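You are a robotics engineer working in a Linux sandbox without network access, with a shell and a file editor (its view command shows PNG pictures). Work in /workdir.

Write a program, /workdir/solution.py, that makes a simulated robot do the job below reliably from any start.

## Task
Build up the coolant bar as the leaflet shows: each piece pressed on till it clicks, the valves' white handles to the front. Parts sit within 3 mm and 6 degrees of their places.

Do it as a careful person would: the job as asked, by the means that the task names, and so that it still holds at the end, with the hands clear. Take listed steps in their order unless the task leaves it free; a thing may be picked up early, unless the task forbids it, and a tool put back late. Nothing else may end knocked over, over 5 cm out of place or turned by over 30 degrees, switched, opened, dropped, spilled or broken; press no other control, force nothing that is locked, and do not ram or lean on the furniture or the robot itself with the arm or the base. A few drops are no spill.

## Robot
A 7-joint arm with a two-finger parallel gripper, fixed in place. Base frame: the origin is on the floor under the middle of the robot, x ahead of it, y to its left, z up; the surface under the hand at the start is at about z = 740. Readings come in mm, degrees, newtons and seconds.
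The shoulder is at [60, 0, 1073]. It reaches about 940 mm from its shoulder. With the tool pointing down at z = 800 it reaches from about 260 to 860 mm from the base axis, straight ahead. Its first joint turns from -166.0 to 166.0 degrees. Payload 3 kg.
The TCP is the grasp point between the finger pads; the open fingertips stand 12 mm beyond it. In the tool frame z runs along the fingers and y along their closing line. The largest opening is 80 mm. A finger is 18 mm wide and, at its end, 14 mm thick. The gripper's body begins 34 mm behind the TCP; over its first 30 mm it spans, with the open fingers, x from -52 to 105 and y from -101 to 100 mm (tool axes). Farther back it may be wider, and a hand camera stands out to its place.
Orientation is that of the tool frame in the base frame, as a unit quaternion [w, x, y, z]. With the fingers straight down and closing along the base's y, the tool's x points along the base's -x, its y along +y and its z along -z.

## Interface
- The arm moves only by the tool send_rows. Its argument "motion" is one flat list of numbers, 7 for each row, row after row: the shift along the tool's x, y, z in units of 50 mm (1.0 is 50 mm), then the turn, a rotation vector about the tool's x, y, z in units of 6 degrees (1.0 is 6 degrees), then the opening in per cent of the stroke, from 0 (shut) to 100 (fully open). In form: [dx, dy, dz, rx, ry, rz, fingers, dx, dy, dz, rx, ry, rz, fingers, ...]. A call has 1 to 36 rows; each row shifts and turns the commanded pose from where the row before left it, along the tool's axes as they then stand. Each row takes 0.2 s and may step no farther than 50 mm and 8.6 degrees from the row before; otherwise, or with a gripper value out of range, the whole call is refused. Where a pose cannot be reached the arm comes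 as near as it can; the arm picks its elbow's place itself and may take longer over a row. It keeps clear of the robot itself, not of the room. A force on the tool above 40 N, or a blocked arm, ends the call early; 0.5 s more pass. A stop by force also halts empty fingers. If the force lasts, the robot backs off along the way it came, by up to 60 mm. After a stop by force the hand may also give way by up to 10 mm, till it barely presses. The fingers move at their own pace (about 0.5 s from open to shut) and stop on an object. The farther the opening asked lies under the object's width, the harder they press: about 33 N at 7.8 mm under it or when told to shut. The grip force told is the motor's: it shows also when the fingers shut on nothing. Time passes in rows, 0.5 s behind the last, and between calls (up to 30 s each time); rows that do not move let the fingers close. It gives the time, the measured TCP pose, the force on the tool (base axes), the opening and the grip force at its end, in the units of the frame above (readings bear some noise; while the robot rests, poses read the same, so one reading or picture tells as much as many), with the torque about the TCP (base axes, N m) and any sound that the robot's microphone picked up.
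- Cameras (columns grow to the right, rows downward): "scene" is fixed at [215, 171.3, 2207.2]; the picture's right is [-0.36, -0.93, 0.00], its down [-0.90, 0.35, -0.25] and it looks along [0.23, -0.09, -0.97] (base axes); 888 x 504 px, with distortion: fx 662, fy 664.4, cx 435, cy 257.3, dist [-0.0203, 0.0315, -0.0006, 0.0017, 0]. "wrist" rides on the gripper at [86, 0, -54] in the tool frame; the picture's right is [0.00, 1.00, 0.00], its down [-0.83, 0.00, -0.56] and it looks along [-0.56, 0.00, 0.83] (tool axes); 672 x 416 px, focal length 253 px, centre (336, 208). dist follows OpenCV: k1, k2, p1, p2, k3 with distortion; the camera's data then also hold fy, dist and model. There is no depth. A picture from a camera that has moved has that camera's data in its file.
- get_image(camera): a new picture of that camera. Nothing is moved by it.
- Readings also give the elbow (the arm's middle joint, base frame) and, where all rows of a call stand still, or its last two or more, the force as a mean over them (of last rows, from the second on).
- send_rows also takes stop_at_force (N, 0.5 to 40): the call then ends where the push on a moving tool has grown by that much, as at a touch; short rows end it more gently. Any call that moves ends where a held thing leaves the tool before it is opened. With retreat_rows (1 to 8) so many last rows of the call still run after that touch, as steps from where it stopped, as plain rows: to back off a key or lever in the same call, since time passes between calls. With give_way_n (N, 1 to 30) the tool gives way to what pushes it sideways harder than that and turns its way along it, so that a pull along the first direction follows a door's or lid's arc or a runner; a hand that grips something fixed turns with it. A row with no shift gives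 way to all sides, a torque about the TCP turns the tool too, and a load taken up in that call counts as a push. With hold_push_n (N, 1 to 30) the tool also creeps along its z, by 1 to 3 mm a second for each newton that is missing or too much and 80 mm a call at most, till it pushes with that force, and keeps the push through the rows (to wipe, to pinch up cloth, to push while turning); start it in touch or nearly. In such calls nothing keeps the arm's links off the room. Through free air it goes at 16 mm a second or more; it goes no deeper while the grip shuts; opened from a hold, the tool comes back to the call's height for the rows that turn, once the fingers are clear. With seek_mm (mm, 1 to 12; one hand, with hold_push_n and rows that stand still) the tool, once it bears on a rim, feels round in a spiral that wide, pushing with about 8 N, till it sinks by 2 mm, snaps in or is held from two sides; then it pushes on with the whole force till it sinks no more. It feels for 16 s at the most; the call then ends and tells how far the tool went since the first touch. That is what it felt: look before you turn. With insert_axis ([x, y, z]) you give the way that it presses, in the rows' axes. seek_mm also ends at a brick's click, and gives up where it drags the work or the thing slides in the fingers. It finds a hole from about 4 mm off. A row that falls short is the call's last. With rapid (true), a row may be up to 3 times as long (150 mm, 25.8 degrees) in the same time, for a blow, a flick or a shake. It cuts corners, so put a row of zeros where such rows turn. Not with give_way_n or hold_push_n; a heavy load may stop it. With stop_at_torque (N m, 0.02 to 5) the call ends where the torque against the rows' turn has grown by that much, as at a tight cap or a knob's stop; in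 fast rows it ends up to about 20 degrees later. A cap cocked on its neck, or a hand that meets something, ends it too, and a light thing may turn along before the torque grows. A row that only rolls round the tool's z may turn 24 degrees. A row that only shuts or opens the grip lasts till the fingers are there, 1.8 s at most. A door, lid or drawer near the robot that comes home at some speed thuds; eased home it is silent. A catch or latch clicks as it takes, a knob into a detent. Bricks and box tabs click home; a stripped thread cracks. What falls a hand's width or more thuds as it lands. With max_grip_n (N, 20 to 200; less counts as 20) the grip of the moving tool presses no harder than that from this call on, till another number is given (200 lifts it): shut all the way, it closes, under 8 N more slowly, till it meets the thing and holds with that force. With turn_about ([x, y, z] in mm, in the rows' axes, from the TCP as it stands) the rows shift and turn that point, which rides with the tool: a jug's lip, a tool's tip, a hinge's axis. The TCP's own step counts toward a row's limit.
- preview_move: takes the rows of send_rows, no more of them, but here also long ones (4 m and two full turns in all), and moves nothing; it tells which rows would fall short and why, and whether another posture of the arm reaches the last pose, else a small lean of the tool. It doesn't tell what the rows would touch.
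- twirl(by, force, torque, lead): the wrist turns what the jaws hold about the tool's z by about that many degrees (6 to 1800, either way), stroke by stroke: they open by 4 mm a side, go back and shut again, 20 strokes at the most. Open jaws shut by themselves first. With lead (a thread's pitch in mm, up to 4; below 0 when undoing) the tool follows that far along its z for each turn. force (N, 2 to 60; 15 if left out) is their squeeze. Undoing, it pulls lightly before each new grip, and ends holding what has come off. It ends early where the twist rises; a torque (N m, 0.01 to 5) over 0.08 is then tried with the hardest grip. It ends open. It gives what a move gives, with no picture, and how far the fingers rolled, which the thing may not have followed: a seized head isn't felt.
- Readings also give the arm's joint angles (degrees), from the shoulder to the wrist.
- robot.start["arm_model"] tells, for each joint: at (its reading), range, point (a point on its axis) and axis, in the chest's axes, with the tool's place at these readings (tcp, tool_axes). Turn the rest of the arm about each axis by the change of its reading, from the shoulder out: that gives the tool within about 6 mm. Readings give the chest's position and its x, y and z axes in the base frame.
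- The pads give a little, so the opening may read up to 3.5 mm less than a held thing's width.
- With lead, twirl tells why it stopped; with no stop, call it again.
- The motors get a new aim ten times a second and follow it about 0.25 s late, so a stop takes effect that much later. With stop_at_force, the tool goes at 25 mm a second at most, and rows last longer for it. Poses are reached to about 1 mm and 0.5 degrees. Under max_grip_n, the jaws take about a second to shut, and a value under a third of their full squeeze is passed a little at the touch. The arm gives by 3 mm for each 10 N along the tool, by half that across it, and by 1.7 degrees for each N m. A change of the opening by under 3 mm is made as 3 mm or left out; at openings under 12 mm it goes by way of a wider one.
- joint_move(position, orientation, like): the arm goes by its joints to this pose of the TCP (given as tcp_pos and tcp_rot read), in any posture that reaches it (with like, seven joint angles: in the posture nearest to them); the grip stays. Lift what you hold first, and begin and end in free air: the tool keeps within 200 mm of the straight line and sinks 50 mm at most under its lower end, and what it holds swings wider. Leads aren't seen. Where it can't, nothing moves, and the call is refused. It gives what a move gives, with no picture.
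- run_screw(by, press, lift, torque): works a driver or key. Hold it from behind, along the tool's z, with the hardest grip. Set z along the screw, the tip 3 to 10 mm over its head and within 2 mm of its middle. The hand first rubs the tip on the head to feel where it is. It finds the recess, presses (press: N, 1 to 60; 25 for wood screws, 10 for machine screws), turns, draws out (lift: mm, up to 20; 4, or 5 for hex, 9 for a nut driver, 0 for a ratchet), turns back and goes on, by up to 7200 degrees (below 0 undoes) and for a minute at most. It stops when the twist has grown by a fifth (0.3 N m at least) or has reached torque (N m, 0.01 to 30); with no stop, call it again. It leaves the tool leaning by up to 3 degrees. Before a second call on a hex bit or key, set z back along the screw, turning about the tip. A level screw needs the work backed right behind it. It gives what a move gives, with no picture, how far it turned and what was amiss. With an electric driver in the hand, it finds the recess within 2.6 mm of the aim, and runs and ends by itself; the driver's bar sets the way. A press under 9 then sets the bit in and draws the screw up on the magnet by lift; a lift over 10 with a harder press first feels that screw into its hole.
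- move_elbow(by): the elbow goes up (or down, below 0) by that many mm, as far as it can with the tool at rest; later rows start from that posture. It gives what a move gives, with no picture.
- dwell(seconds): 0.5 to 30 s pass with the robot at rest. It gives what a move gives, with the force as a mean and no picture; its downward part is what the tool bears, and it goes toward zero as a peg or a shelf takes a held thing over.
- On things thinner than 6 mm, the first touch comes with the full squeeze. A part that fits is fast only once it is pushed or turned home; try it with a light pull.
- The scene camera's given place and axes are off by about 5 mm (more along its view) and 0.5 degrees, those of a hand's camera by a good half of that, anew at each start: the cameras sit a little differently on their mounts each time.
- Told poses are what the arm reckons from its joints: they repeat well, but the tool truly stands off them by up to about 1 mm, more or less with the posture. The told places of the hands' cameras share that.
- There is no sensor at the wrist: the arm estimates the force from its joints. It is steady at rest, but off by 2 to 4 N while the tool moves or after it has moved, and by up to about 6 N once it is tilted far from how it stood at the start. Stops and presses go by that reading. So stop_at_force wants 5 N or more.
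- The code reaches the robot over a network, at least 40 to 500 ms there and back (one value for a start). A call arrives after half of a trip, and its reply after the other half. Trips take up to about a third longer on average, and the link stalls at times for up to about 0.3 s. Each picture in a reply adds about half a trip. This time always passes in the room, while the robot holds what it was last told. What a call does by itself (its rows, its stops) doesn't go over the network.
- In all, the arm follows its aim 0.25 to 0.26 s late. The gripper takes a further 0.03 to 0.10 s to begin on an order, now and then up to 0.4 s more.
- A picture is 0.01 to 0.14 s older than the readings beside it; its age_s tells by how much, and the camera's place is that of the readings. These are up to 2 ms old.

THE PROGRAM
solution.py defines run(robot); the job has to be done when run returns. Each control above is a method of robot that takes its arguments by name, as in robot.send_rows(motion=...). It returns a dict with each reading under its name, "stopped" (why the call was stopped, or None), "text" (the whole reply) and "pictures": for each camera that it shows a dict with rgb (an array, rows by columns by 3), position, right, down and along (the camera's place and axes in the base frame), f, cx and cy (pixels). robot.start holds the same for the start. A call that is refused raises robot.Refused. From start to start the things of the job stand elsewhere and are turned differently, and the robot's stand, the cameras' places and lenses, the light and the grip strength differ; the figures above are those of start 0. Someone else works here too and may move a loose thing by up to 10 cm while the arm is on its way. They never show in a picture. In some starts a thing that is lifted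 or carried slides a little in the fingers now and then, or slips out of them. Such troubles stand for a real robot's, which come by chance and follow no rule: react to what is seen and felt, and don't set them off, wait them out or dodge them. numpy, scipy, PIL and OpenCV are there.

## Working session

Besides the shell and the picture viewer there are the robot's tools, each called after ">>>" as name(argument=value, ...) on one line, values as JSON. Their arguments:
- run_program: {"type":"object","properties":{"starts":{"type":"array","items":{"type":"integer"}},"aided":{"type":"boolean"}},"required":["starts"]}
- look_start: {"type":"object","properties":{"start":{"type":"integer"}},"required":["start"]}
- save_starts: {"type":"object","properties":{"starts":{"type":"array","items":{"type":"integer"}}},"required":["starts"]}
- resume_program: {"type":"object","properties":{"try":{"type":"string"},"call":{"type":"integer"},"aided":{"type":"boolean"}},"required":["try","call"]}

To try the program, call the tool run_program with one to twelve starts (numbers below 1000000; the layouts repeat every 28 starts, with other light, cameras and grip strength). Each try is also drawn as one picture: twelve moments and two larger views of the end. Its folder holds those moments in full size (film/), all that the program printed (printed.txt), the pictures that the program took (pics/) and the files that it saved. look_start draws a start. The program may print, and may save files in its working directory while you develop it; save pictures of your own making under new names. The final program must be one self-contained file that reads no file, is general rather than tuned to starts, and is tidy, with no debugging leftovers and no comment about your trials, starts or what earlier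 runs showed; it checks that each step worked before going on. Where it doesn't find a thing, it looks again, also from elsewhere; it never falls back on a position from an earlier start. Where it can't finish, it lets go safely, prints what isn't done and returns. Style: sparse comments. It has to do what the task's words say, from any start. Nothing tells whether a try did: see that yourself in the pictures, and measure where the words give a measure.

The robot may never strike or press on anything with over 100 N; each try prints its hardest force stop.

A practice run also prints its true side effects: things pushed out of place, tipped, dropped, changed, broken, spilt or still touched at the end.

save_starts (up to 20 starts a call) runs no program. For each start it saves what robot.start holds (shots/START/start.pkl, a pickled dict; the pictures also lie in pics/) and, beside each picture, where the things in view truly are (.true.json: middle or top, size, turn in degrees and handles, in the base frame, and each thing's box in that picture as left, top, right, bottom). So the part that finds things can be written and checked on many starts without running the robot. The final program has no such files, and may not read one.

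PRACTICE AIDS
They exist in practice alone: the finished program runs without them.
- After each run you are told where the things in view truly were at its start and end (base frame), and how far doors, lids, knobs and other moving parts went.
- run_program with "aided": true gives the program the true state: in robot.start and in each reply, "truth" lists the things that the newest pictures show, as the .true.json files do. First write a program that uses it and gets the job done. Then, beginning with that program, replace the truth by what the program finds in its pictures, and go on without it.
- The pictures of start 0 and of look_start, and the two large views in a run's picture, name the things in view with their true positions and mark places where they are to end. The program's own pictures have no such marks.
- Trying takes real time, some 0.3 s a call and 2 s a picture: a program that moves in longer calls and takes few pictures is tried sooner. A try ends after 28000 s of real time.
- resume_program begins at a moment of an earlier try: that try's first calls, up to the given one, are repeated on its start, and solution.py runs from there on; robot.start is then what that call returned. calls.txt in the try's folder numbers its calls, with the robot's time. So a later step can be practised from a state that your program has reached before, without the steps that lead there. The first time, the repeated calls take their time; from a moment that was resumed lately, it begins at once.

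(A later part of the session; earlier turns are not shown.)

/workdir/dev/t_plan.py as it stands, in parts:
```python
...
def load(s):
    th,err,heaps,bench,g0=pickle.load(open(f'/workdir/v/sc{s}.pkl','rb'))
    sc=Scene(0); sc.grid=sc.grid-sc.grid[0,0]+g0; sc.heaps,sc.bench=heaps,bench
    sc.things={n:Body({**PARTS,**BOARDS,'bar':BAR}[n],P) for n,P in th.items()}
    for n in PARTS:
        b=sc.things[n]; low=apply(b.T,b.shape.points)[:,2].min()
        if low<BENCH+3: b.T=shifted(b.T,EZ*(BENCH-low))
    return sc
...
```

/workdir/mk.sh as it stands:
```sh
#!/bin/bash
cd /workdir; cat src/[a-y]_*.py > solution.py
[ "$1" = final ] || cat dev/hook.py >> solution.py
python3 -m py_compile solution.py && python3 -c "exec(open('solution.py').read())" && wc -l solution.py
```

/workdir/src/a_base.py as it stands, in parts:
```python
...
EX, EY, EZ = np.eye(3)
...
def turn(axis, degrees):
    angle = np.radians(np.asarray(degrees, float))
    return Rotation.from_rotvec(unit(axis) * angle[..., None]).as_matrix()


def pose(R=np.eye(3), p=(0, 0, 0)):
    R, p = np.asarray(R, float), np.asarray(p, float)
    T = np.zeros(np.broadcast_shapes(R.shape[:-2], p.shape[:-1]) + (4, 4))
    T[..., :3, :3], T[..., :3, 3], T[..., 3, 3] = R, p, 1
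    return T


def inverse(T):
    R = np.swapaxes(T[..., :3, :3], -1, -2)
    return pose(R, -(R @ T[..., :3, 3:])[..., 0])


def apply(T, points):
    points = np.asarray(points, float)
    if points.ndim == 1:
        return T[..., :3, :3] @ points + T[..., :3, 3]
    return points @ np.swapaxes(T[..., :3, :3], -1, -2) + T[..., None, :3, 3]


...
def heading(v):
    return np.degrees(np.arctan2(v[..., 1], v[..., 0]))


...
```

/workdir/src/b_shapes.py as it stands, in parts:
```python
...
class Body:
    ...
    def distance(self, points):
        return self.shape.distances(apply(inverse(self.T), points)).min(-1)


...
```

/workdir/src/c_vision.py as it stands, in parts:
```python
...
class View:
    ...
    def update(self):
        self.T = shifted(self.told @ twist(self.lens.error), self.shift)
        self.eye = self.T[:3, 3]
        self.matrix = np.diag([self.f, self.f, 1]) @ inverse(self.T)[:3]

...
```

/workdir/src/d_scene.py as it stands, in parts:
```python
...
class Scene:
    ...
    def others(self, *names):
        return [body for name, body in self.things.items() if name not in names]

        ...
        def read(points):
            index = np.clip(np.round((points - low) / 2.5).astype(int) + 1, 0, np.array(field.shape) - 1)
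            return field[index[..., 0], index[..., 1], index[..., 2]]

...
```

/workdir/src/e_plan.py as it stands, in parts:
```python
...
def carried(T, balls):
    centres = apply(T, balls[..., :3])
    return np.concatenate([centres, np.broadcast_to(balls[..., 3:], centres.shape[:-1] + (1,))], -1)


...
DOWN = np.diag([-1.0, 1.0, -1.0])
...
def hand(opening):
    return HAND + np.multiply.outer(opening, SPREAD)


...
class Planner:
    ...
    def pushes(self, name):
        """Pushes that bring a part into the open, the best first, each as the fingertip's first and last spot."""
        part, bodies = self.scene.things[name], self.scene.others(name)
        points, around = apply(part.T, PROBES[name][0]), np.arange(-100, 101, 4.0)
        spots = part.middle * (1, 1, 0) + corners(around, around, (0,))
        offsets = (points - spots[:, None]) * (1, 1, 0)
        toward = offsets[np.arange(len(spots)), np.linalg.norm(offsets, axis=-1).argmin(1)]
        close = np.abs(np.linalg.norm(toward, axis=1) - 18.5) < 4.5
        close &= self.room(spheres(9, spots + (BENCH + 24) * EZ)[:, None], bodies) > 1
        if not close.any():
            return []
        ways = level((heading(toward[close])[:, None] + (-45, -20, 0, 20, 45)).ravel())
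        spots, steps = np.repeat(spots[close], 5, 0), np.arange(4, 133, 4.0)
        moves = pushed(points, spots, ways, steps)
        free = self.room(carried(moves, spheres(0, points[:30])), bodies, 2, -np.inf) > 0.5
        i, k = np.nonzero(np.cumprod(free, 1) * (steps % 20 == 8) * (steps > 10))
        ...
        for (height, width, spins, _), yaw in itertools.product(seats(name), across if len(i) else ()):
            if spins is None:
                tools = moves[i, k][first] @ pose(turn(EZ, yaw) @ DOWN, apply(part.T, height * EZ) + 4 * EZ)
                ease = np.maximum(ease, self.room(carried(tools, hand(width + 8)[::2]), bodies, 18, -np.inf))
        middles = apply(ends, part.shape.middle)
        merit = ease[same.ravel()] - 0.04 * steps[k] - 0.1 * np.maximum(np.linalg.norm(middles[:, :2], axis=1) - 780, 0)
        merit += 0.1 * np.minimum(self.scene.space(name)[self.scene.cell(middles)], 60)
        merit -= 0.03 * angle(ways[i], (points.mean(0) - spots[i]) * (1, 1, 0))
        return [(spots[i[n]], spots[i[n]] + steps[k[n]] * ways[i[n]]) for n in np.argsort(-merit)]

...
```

View /workdir/v/m.png

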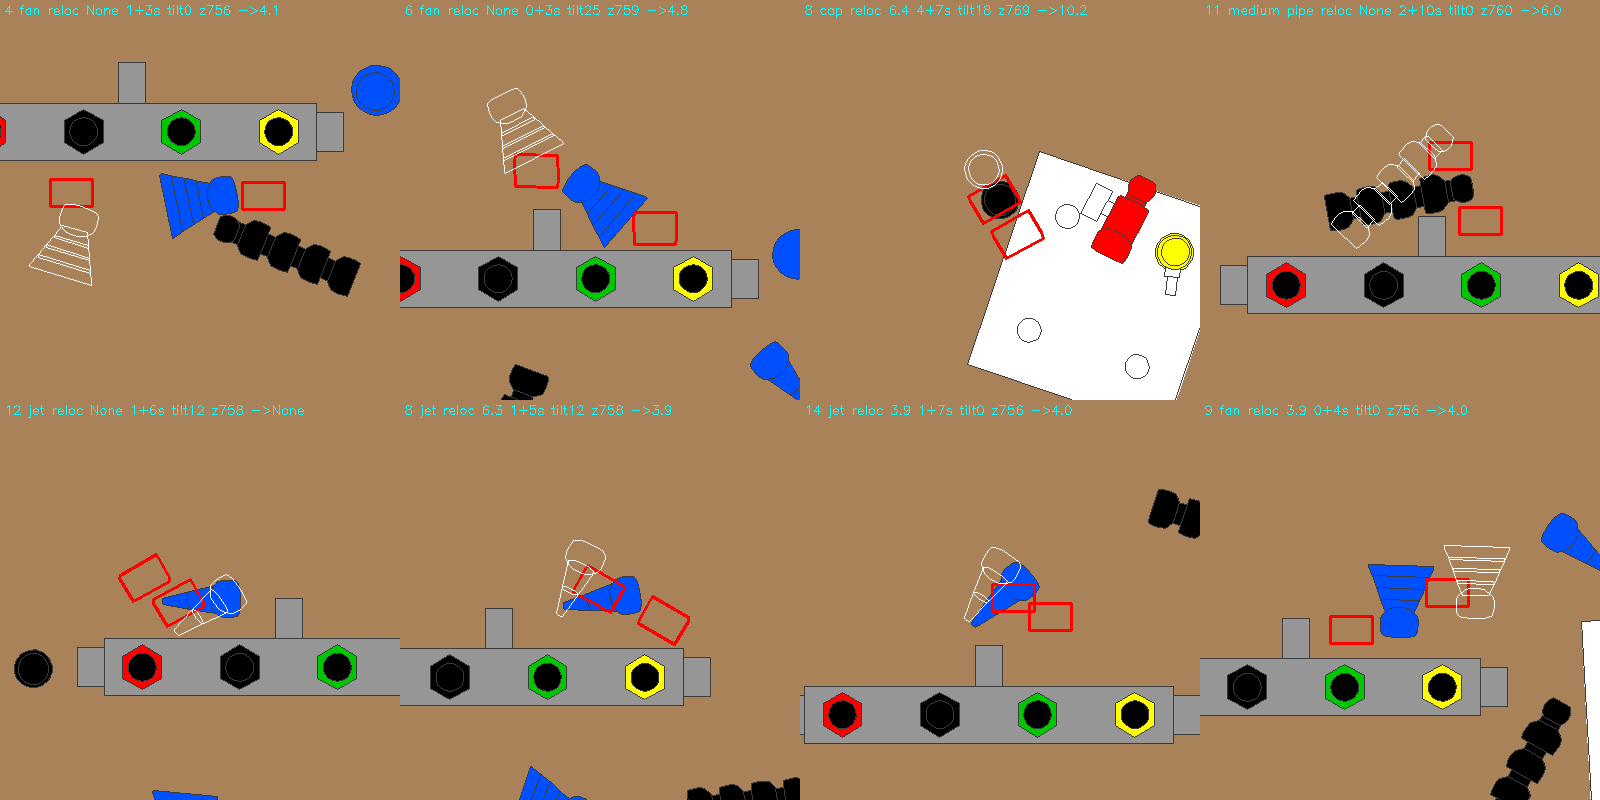

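```bash
cd /workdir && export OMP_NUM_THREADS=1; cat > /tmp/t.py <<'E'
exec(open('/workdir/dev/t_plan.py').read().split("if __name__=='__main__':\n  for s in map")[0])
sc=load(12); n='jet'; b=sc.things[n]; B=inverse(sc.things['bar'].T); pl=Planner(sc,FakeArm); bodies=sc.others(n)
print(apply(B@b.T,(0,0,0)),apply(B@b.T,(0,0,50)))
P=pl.pushes(n); print(len(P)); seen=set()
for first,last in P[:60]:
    if first.tobytes() in seen: continue
    seen.add(first.tobytes()); out=[]
    for yaw in (90,270):
        T=pose(turn(EZ,heading(sc.things['bar'].T[:3,0])+yaw)@DOWN,first+755.5*EZ); H=carried(T,hand(0))
        for k in ('bar','jet'):
            d=sc.things[k].distance(H[:,:3])-H[:,3]; out.append(f'{k} {d.min():.1f} {hand(0)[d.argmin()]}')
    print(apply(B,first)[:2],apply(B,last)[:2],out)
E
python3 /tmp/t.py
```

```text
[-34.6  45.9  14.3] [-83.5  43.9   3.9]
1455
[-19.4  44.9] [-127.    34.9] ['bar -3.6 [  4.5 -14.   -1.4   0. ]', 'jet -1.2 [ 0.  14.  12.5  0. ]', 'bar -3.6 [-4.5 14.  -1.4  0. ]', 'jet -1.2 [  0.  -14.   12.5   0. ]']
[-19.4  33.6] [-106.5   46.3] ['bar -3.6 [  4.5 -14.   -1.4   0. ]', 'jet -1.1 [-9.  14.  12.5  0. ]', 'bar -3.6 [-4.5 14.  -1.4  0. ]', 'jet -1.1 [  9.  -14.   12.5   0. ]']
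[-22.3  47.8] [-128.7   29.2] ['bar -0.7 [  4.5 -14.    3.2   0. ]', 'jet -3.3 [ 9.  14.   7.9  0. ]', 'bar -3.5 [-51. -15. -47.   4.]', 'jet -3.3 [ -9.  -14.    7.9   0. ]']
[-22.3  30.8] [-142.9   73.7] ['bar -0.7 [  0.  -14.    3.2   0. ]', 'jet -3.2 [-9.  14.   7.9  0. ]', 'bar -3.5 [-28. -15. -47.   4.]', 'jet -3.2 [  9.  -14.    7.9   0. ]']
[-22.3  42.1] [-149.9   52.3] ['bar -0.7 [  4.5 -14.    3.2   0. ]', 'jet -3.1 [ 0.  14.   7.9  0. ]', 'bar -3.5 [-39.5 -15.  -47.    4. ]', 'jet -3.1 [  0.  -14.    7.9   0. ]']
[-22.3  36.5] [-90.3  35.6] ['bar -0.7 [  4.5 -14.    3.2   0. ]', 'jet -3.2 [-4.5 14.   7.9  0. ]', 'bar -3.5 [-39.5 -15.  -47.    4. ]', 'jet -3.2 [  4.5 -14.    7.9   0. ]']
[-19.4  39.3] [-144.3   67.6] ['bar -3.6 [  4.5 -14.   -1.4   0. ]', 'jet -1.3 [-4.5 14.  12.5  0. ]', 'bar -3.6 [-4.5 14.  -1.4  0. ]', 'jet -1.3 [  4.5 -14.   12.5   0. ]']
[-90.1  30.8] [-59.6  67.8] ['bar 1.3 [ 10.5  10.  -20.    0. ]', 'jet -1.4 [-9.  -9.3 12.5  0. ]', 'bar -3.5 [-28. -15. -47.   4.]', 'jet -1.4 [ 9.   9.3 12.5  0. ]']
[-93.   33.6] [-54.7  89.8] ['bar 4.1 [ 10.5  26.  -20.    0. ]', 'jet -3.7 [ -9.  -14.   12.5   0. ]', 'bar -3.5 [-39.5  -5.  -47.    4. ]', 'jet -3.7 [ 9.  14.  12.5  0. ]']
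[-19.4  50.6] [-101.7   19.2] ['bar -3.6 [  9.  -14.   -1.4   0. ]', 'jet -1.2 [ 4.5 14.  12.5  0. ]', 'bar -3.6 [-9.  14.  -1.4  0. ]', 'jet -1.2 [ -4.5 -14.   12.5   0. ]']
[-95.8  36.4] [-60.2  68.6] ['bar 6.0 [ 14.5  14.  -37.    4. ]', 'jet -2.0 [ -9.  -14.    7.9   0. ]', 'bar -3.5 [-39.5  -5.  -47.    4. ]', 'jet -2.0 [ 9.  14.   7.9  0. ]']
[-95.8  59.1] [-73.2  42.5] ['bar 14.1 [ 78.    0.  -61.8   4. ]', 'jet 0.3 [  9.  -14.   12.5   0. ]', 'bar -3.5 [-51.  -5. -47.   4.]', 'jet 0.3 [-9.  14.  12.5  0. ]']
[-95.8  53.4] [-69.6  43.5] ['bar 17.7 [ 78.    0.  -61.8   4. ]', 'jet -2.2 [  9.  -14.    7.9   0. ]', 'bar -3.5 [-51.  -5. -47.   4.]', 'jet -2.2 [-9.  14.   7.9  0. ]']
[-95.8  42.1] [-67.8  43.3] ['bar 10.5 [ 14.5  14.  -37.    4. ]', 'jet -1.7 [  0.  -14.    7.9   0. ]', 'bar -3.5 [-39.5  -5.  -47.    4. ]', 'jet -1.7 [ 0.  14.   7.9  0. ]']
```

```bash
cd /workdir && sed -i 's/close = np.abs(np.linalg.norm(toward, axis=1) - 18.5) < 4.5/close = np.abs(np.linalg.norm(toward, axis=1) - 22) < 8/' src/e_plan.py && ./mk.sh; export OMP_NUM_THREADS=1; python3 dev/t_push.py
```

```text
2006 solution.py
```

View /workdir/v/m.png

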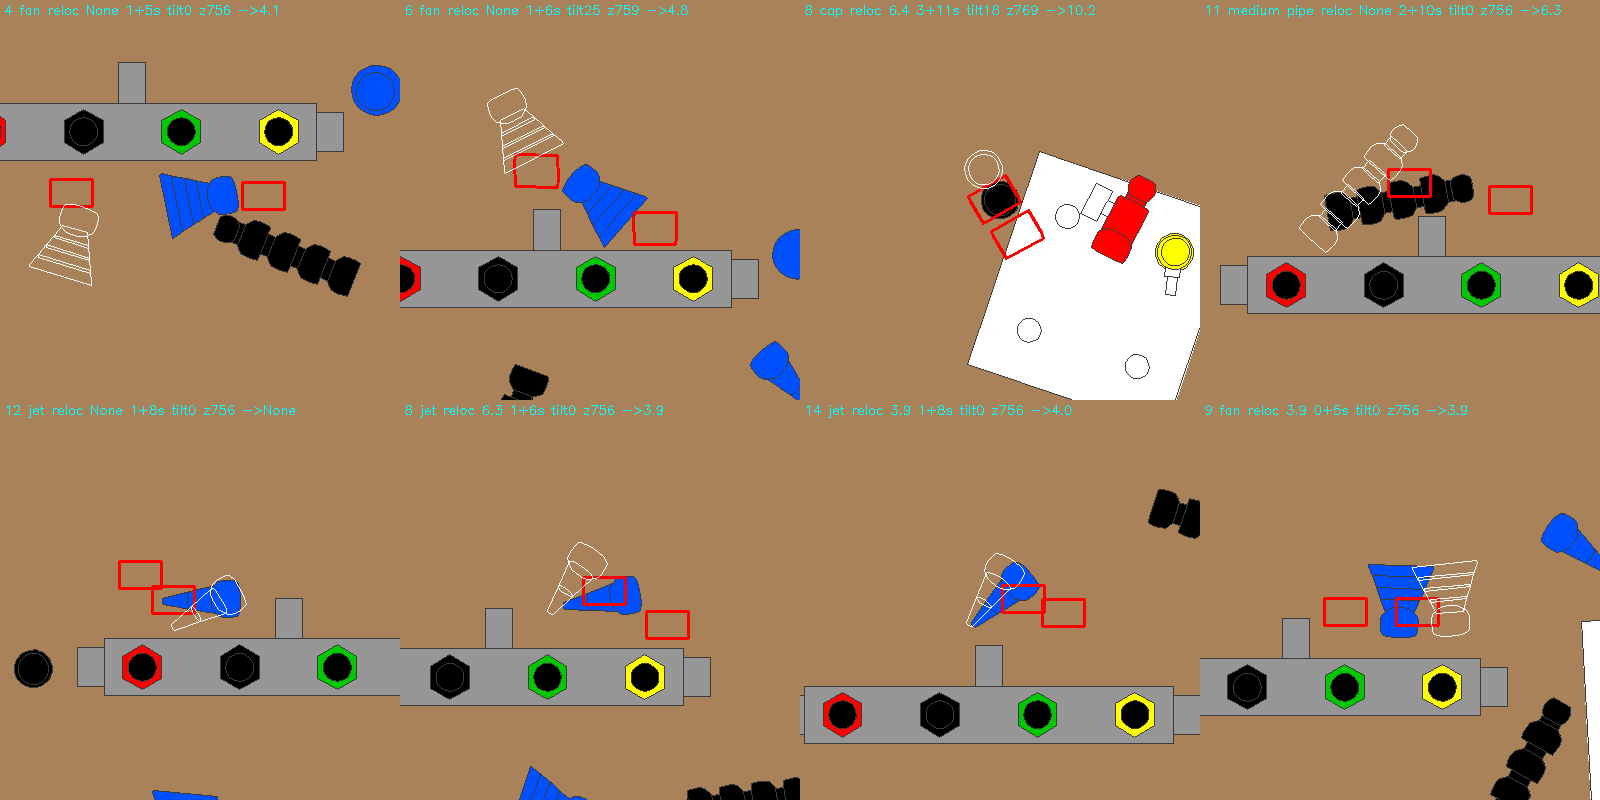

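```bash
cd /workdir && export OMP_NUM_THREADS=1; cat > /tmp/t.py <<'E'
exec(open('/workdir/dev/t_plan.py').read().split("if __name__=='__main__':\n  for s in map")[0])
src=open('/workdir/src/e_plan.py').read().replace("        return [(spots[i[n]]","        globals().update(L=dict(locals()))\n        return [(spots[i[n]]"); exec(src)
sc=load(12); n='jet'; b=sc.things[n]; B=inverse(sc.things['bar'].T); pl=Planner(sc,FakeArm); bodies=sc.others(n)
P=pl.pushes(n); o=np.argsort(-L['merit']); c=0
for r,((first,last),m) in enumerate(zip(P,o)):
    if apply(B,first)[0]<-80 and c<14:
        c+=1; E=B@L['ends'][m]; print(r,apply(B,first)[:2],apply(B,last)[:2],round(L['merit'][m],1),round(L['ease'][L['same'].ravel()[m]],1),E[:2,3],heading(E[:3,2]).round())
E
python3 /tmp/t.py
```

```text
29 [-90.1  30.8] [-59.6  67.8] 2.3 1.2 [-43.6  36.1] 96.0
30 [-93.   33.6] [-54.7  89.8] 1.0 1.2 [-41.3  32.7] 97.0
33 [-93.   33.6] [-43.4 106.3] 0.2 1.2 [-41.3  32.7] 97.0
37 [-93.   33.6] [-32.1 122.8] -0.6 1.2 [-41.3  32.7] 97.0
40 [-93.   33.6] [-20.9 139.4] -1.4 1.2 [-41.3  32.7] 97.0
42 [-93.   33.6] [-54.   61.6] -2.3 -3.4 [-32.3  34.6] 108.0
43 [-93.   33.6] [-65.9  73.3] -2.3 -3.2 [-39.1  33.4] 108.0
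45 [-95.8  36.4] [-60.2  68.6] -2.4 -3.2 [-35.9  33.4] 106.0
51 [-98.7  61.9] [-76.5  44.8] -3.0 -3.3 [-34.6  51.3] -150.0
53 [-95.8  59.1] [-73.2  42.5] -3.0 -3.3 [-35.2  52.2] -144.0
54 [-84.5  70.4] [-69.8  46.5] -3.0 -3.3 [-36.3  50.2] -151.0
55 [-95.8  53.4] [-69.6  43.5] -3.0 -3.3 [-33.6  52. ] -145.0
57 [-81.7  73.2] [-70.2  47.7] -3.1 -3.3 [-36.2  49.8] -153.0
58 [-95.8  64.7] [-76.8  44.1] -3.1 -3.3 [-35.4  51.5] -149.0
```

```bash
cd /workdir && ls && wc -l src/*.py && cat mk.sh && cat src/a_base.py src/b_shapes.py
```

```text
__pycache__
dev
mk.sh
pics
runs
shots
solution.py
src
start0
v
  204 src/a_base.py
  119 src/b_shapes.py
  231 src/c_vision.py
  361 src/d_scene.py
  394 src/e_plan.py
   91 src/f_arm.py
  528 src/g_job.py
 1928 total
#!/bin/bash
cd /workdir; cat src/[a-y]_*.py > solution.py
[ "$1" = final ] || cat dev/hook.py >> solution.py
python3 -m py_compile solution.py && python3 -c "exec(open('solution.py').read())" && wc -l solution.py
"""Builds up the coolant bar: cap, valves, pipes and nozzles, in the leaflet's order.

Lengths are in mm and angles in degrees. A pose is a 4 x 4 matrix in the base frame.
"""
import copy
import itertools
from dataclasses import dataclass

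import cv2
import numpy as np
from scipy import ndimage
from scipy.spatial.transform import Rotation

BENCH = 740.0
EX, EY, EZ = np.eye(3)


class Trouble(Exception):
    """A step did not work out."""


# ---------------------------------------------------------------- geometry

def unit(v):
    v = np.asarray(v, float)
    return v / np.maximum(np.linalg.norm(v, axis=-1, keepdims=True), 1e-12)


def turn(axis, degrees):
    angle = np.radians(np.asarray(degrees, float))
    return Rotation.from_rotvec(unit(axis) * angle[..., None]).as_matrix()


def pose(R=np.eye(3), p=(0, 0, 0)):
    R, p = np.asarray(R, float), np.asarray(p, float)
    T = np.zeros(np.broadcast_shapes(R.shape[:-2], p.shape[:-1]) + (4, 4))
    T[..., :3, :3], T[..., :3, 3], T[..., 3, 3] = R, p, 1
    return T


def inverse(T):
    R = np.swapaxes(T[..., :3, :3], -1, -2)
    return pose(R, -(R @ T[..., :3, 3:])[..., 0])


def apply(T, points):
    points = np.asarray(points, float)
    if points.ndim == 1:
        return T[..., :3, :3] @ points + T[..., :3, 3]
    return points @ np.swapaxes(T[..., :3, :3], -1, -2) + T[..., None, :3, 3]


def shifted(T, by):
    return pose(T[..., :3, :3], T[..., :3, 3] + by)


def turned(T, R, about):
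    return pose(R, about - R @ about) @ T


def twist(x):
    """Pose from a shift and a rotation vector in degrees."""
    return pose(Rotation.from_rotvec(x[3:], degrees=True).as_matrix(), x[:3])


def rotvec(R):
    return Rotation.from_matrix(R).as_rotvec(degrees=True)


def apart(A, B):
    """Distance and angle between two poses."""
    return np.linalg.norm(A[:3, 3] - B[:3, 3]), np.linalg.norm(rotvec(A[:3, :3].T @ B[:3, :3]))


def angle(a, b):
    return np.degrees(np.arccos(np.clip((unit(a) * unit(b)).sum(-1), -1, 1)))


def heading(v):
    return np.degrees(np.arctan2(v[..., 1], v[..., 0]))


def level(degrees):
    a = np.radians(np.asarray(degrees, float))
    return np.stack([np.cos(a), np.sin(a), 0 * a], -1)


def wrap(degrees):
    return (degrees + 180) % 360 - 180


def swing(a, b):
    """The smallest rotation that takes direction a to direction b."""
    return turn(np.cross(a, b) + 1e-9 * EX, angle(a, b))


def line(A, B, mm, degrees=6):
    """Poses from A (left out) to B, in even steps."""
    shift, rot = apart(A, B)
    t = np.linspace(0, 1, int(max(1, np.ceil(shift / mm), np.ceil(rot / degrees))) + 1)[1:, None]
    steps = Rotation.from_rotvec(t * rotvec(A[:3, :3].T @ B[:3, :3]), degrees=True).as_matrix()
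    return pose(A[:3, :3] @ steps, A[:3, 3] + t * (B[:3, 3] - A[:3, 3]))


def corners(x, y, z):
    return np.array(list(itertools.product(x, y, z)), float)


# ---------------------------------------------------------------- kinematics

SHOULDER = np.array([60.0, 0.0, 1073.0])
JOINT_LOW = np.array([-164.0, -99, -164, 6, -164, -33, -209])
JOINT_HIGH = np.array([164.0, 99, 164, 174, 164, 179, 119])
JOINT_SIGN = np.array([1, 1, 1, -1, 1, -1, 1])
JOINT_ZERO = np.array([0, 0, 0, 0, 0, 180, 45])
LINKS = [(0, 0, 0), (0, -90, 0), (0, 90, 316), (82.5, 90, 0), (-82.5, -90, 384), (0, 90, 0), (88, 90, 0)]
TOOL = pose(turn(EZ, 135), (0, 0, 207))


def link_frames(q):
    """Frames of the seven links, then of the tool, for joint readings q."""
    theta = np.radians(np.asarray(q, float) * JOINT_SIGN + JOINT_ZERO)
    T, frames = pose(p=SHOULDER), []
    for i, (a, alpha, d) in enumerate(LINKS):
        c, s = np.cos(theta[..., i]), np.sin(theta[..., i])
        ca, sa = np.cos(np.radians(alpha)), np.sin(np.radians(alpha))
        step = np.zeros(c.shape + (4, 4))
        step[..., 0, 0], step[..., 0, 1] = c, -s
        step[..., 1, 0], step[..., 1, 1], step[..., 1, 2] = s * ca, c * ca, -sa
        step[..., 2, 0], step[..., 2, 1], step[..., 2, 2] = s * sa, c * sa, ca
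        step[..., :, 3] = a, -sa * d, ca * d, 1
        T = T @ step
        frames.append(T)
    return frames + [T @ TOOL]


def tool_pose(q):
    return link_frames(q)[-1]


def joint_room(q):
    return np.minimum(q - JOINT_LOW, JOINT_HIGH - q).min(-1)


def postures(T):
    """Joint readings that reach tool pose T, sampled along the last joint."""
    T7 = T @ inverse(TOOL)
    q7 = np.radians(np.tile(np.arange(-160, 161, 2.0), 2))
    branch = np.repeat([1, -1], len(q7) // 2)
    x6 = np.cos(q7)[:, None] * T7[:3, 0] - np.sin(q7)[:, None] * T7[:3, 1]
    y6 = -T7[:3, 2]
    back = SHOULDER - (T7[:3, 3] - 88 * x6)
    upper, fore = np.hypot(316, 82.5), np.hypot(384, 82.5)
    with np.errstate(invalid="ignore"):
        q4 = np.arccos((upper ** 2 + fore ** 2 - (back ** 2).sum(1)) / (2 * upper * fore))
        q4 += np.arctan2(384, 82.5) + np.arctan2(316, 82.5) - 2 * np.pi
        across = 82.5 - 82.5 * np.cos(q4) - 316 * np.sin(q4)
        along = 82.5 * np.sin(q4) - 316 * np.cos(q4) - 384
        bx, by = (back * x6).sum(1), back @ y6
        q6 = np.arctan2(bx, by) + branch * np.arccos(along / np.hypot(bx, by))
    z5 = np.sin(q6)[:, None] * x6 + np.cos(q6)[:, None] * y6
    x5 = np.cos(q6)[:, None] * x6 - np.sin(q6)[:, None] * y6
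    y5 = np.cross(z5, x5)
    q5 = np.arctan2(-(back * y5).sum(1) / across, (back * x5).sum(1) / across)
    x4 = np.cos(q5)[:, None] * x5 - np.sin(q5)[:, None] * y5
    x3 = np.cos(q4)[:, None] * x4 - np.sin(q4)[:, None] * z5
    z3 = np.sin(q4)[:, None] * x4 + np.cos(q4)[:, None] * z5
    y3 = np.cross(z3, x3)
    found = []
    for s in (1, -1):
        q1, q2 = np.arctan2(s * z3[:, 1], s * z3[:, 0]), s * np.arccos(np.clip(z3[:, 2], -1, 1))
        q3 = np.arctan2(s * y3[:, 2], -s * x3[:, 2])
        found.append((np.degrees(np.c_[q1, q2, q3, q4, q5, q6, q7]) - JOINT_ZERO) * JOINT_SIGN)
    q = np.concatenate(found)
    q[:, 5] = wrap(q[:, 5])
    q = q[np.isfinite(q).all(1)]
    return q[joint_room(q) > 0]


def jacobian(frames):
    axes = np.stack([F[..., :3, 2] for F in frames[:7]], -2) * JOINT_SIGN[:, None]
    arms = frames[-1][..., None, :3, 3] - np.stack([F[..., :3, 3] for F in frames[:7]], -2)
    return np.swapaxes(np.concatenate([np.cross(axes, arms) / 300, axes], -1), -1, -2)


def follow(q, path):
    """Joint readings along a path of tool poses, or None where the arm would fall short."""
    track = []
    for T in path:
        before = q
        for _ in range(8):
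            frames = link_frames(q)
            tool = frames[-1]
            miss = np.r_[(T - tool)[:3, 3] / 300, np.radians(rotvec(T[:3, :3] @ tool[:3, :3].T))]
            if np.abs(miss).max() < 1e-3:
                break
            J = jacobian(frames)
            q = q + np.degrees(J.T @ np.linalg.solve(J @ J.T + 2e-4 * np.eye(6), miss))
        else:
            return None
        if joint_room(q) < 3 or q[3] < 36 or np.abs(q - before).max() > 25:
            return None
        track.append(q)
    return np.array(track)


# ---------------------------------------------------------------- shapes

UNSEEN, OTHER, WOOD, WHITE, BLACK, RED, GREEN, YELLOW, BLUE = range(9)


def lathe(*rings, sides=24):
    """Corners of a turned solid, from (height, radius) pairs."""
    return np.concatenate([level(np.arange(sides) * 360 / sides) * r + z * EZ for z, r in rings])


def block(x, y, *z):
    return corners((-x, x), (-y, y), z)


def blade(foot, tip, count=4):
    """Slices of a tapered blade, from its (half width, half thickness, height) at both ends."""
    sections = [block(*section) for section in np.linspace(foot, tip, count + 1)]
    return [np.r_[a, b] for a, b in zip(sections, sections[1:])]


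class Shape:
    """Convex pieces, each a colour with its corners. Boxes and cylinders round them serve for clearances."""

    def __init__(self, pieces):
        self.pieces = pieces
        self.colour = pieces[0][0]
        self.colours = np.array([colour for colour, _ in pieces])
        self.points = np.concatenate([V for _, V in pieces])
        ends = np.cumsum([len(V) for _, V in pieces])
        self.slices = [slice(a, b) for a, b in zip([0, *ends], ends)]
        low, high = (np.array([f(V, 0) for _, V in pieces]) for f in (np.min, np.max))
        self.centres, self.halves = (low + high) / 2, (high - low) / 2
        self.radii = self.halves[:, 0] * [len(V) > 16 for _, V in pieces]
        self.length = high[:, 2].max()
        self.middle = EZ * self.length / 2
        self.span = np.linalg.norm(self.points - self.middle, axis=1).max()

    def distances(self, points):
        """Signed distance of each point from each piece."""
        d = np.abs(points[..., None, :] - self.centres) - self.halves
        x, y, z = d[..., 0] + self.radii, d[..., 1] + self.radii, d[..., 2]
        side = np.hypot(np.maximum(x, 0), np.maximum(y, 0)) + np.minimum(np.maximum(x, y), 0) - self.radii
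        return np.hypot(np.maximum(side, 0), np.maximum(z, 0)) + np.minimum(np.maximum(side, z), 0)


class Body:
    def __init__(self, shape, T):
        self.shape, self.T = shape, T

    @property
    def middle(self):
        return apply(self.T, self.shape.middle)

    def distance(self, points):
        return self.shape.distances(apply(inverse(self.T), points)).min(-1)


# A part's origin is the mouth of its socket, and its z runs up the axis. A valve's handle is at -y.
SOCKET = lathe((0, 11.8), (2, 12.3), (5, 12.55), (8.5, 12.65), (12, 11.8), (15.7, 7.5))
BALL = lathe(*[(z, np.sqrt(9.3 ** 2 - z ** 2)) for z in (-7, -4.5, -2, 0, 2, 4.5, 6.6)])
SEAT = 5.2
PITCH = 21.5


def pipe(links):
    rises = [EZ * PITCH * i for i in range(links + 1)]
    pieces = [V + rise for rise in rises[:-1] for V in (SOCKET, lathe((15, 7.1), (22, 7.1)))]
    return Shape([(BLACK, V) for V in pieces + [BALL + rises[-1] + EZ * SEAT]])


def valve(colour):
    body = [SOCKET, lathe((8, 11.2), (38, 11.2), (39, 10.6)), lathe((36, 7.1), (44, 7.1)), BALL + EZ * (44.8 + SEAT)]
    stem = apply(pose(turn(EX, 90), 27.6 * EZ), lathe((10.5, 5), (16.5, 5), sides=8))
    handle = [corners((-3.1, 3.1), (-28.4, -16.5), (16.5, 38.8)), stem]
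    return Shape([(colour, V) for V in body] + [(WHITE, V) for V in handle])


def nozzle(*pieces):
    return Shape([(BLUE, V) for V in (SOCKET,) + pieces])


PARTS = {
    "cap": Shape([(BLACK, SOCKET), (BLACK, lathe((10, 10.1), (22.7, 10.1), (23.7, 9)))]),
    "red valve": valve(RED), "green valve": valve(GREEN), "yellow valve": valve(YELLOW),
    "long pipe": pipe(6), "medium pipe": pipe(4), "short pipe": pipe(2),
    "jet": nozzle(lathe((14, 9.4), (32, 5.8)), lathe((32, 5.8), (50, 2.2))),
    "fan": nozzle(*blade((8.9, 4, 14), (21.6, 3.5, 46))),
    "rose": nozzle(lathe((14, 7.1), (23.1, 10.8)), lathe((23.1, 10.8), (29.4, 16.7), (37.8, 16.7))),
}

# The bar's origin is on the bench under its middle; x runs to the right and y to the back.
PORTS = {RED: -97.5, BLACK: -32.5, GREEN: 32.5, YELLOW: 97.5}
PORT_HEIGHT = 50.5
NUT = lathe((39.8, 15), (45.5, 15), sides=6) @ turn(EZ, 30)
BAR = Shape([(OTHER, block(123, 19, 0, 40)), (OTHER, block(141, 13, 0, 6)),
             (OTHER, corners((-9, 9), (19, 46), (11, 29)))]
            + [(colour, NUT + EX * x) for colour, x in PORTS.items()]
            + [(BLACK, V + EX * x) for x in PORTS.values()
               for V in (BALL + EZ * (PORT_HEIGHT + SEAT), lathe((46, 7.1), (50, 7.1)))])


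def board(half, columns):
    pegs = [lathe((12, 8), (23, 8)) + (x, y, 0) for x in columns for y in (-40, 40)]
    return Shape([(WHITE, V) for V in [block(half, 74.8, 0, 12)] + pegs])


BOARDS = {"pipe board": board(99.8, (-65, 0, 65)), "valve board": board(69.8, (-38, 38))}

CAMERA = pose(np.array([[0, 1, 0], [-0.8267, 0, -0.5627], [-0.5627, 0, 0.8267]]).T, (86, 0, -54))


def fingers(width):
    """Convex pieces of both fingers, in the tool's frame."""
    tip = corners((-9, 9), (0, 14), (-6, 12.5))
    shank = np.r_[corners((-9, 9), (4, 17), (-4,)), corners((-10.5, 10.5), (12, 27), (-24, -36))]
    root = corners((-10.5, 10.5), (0, 27), (-25, -36))
    return [(V + EY * width / 2) * (1, side, 1) for side in (1, -1) for V in (tip, shank, root)]
```

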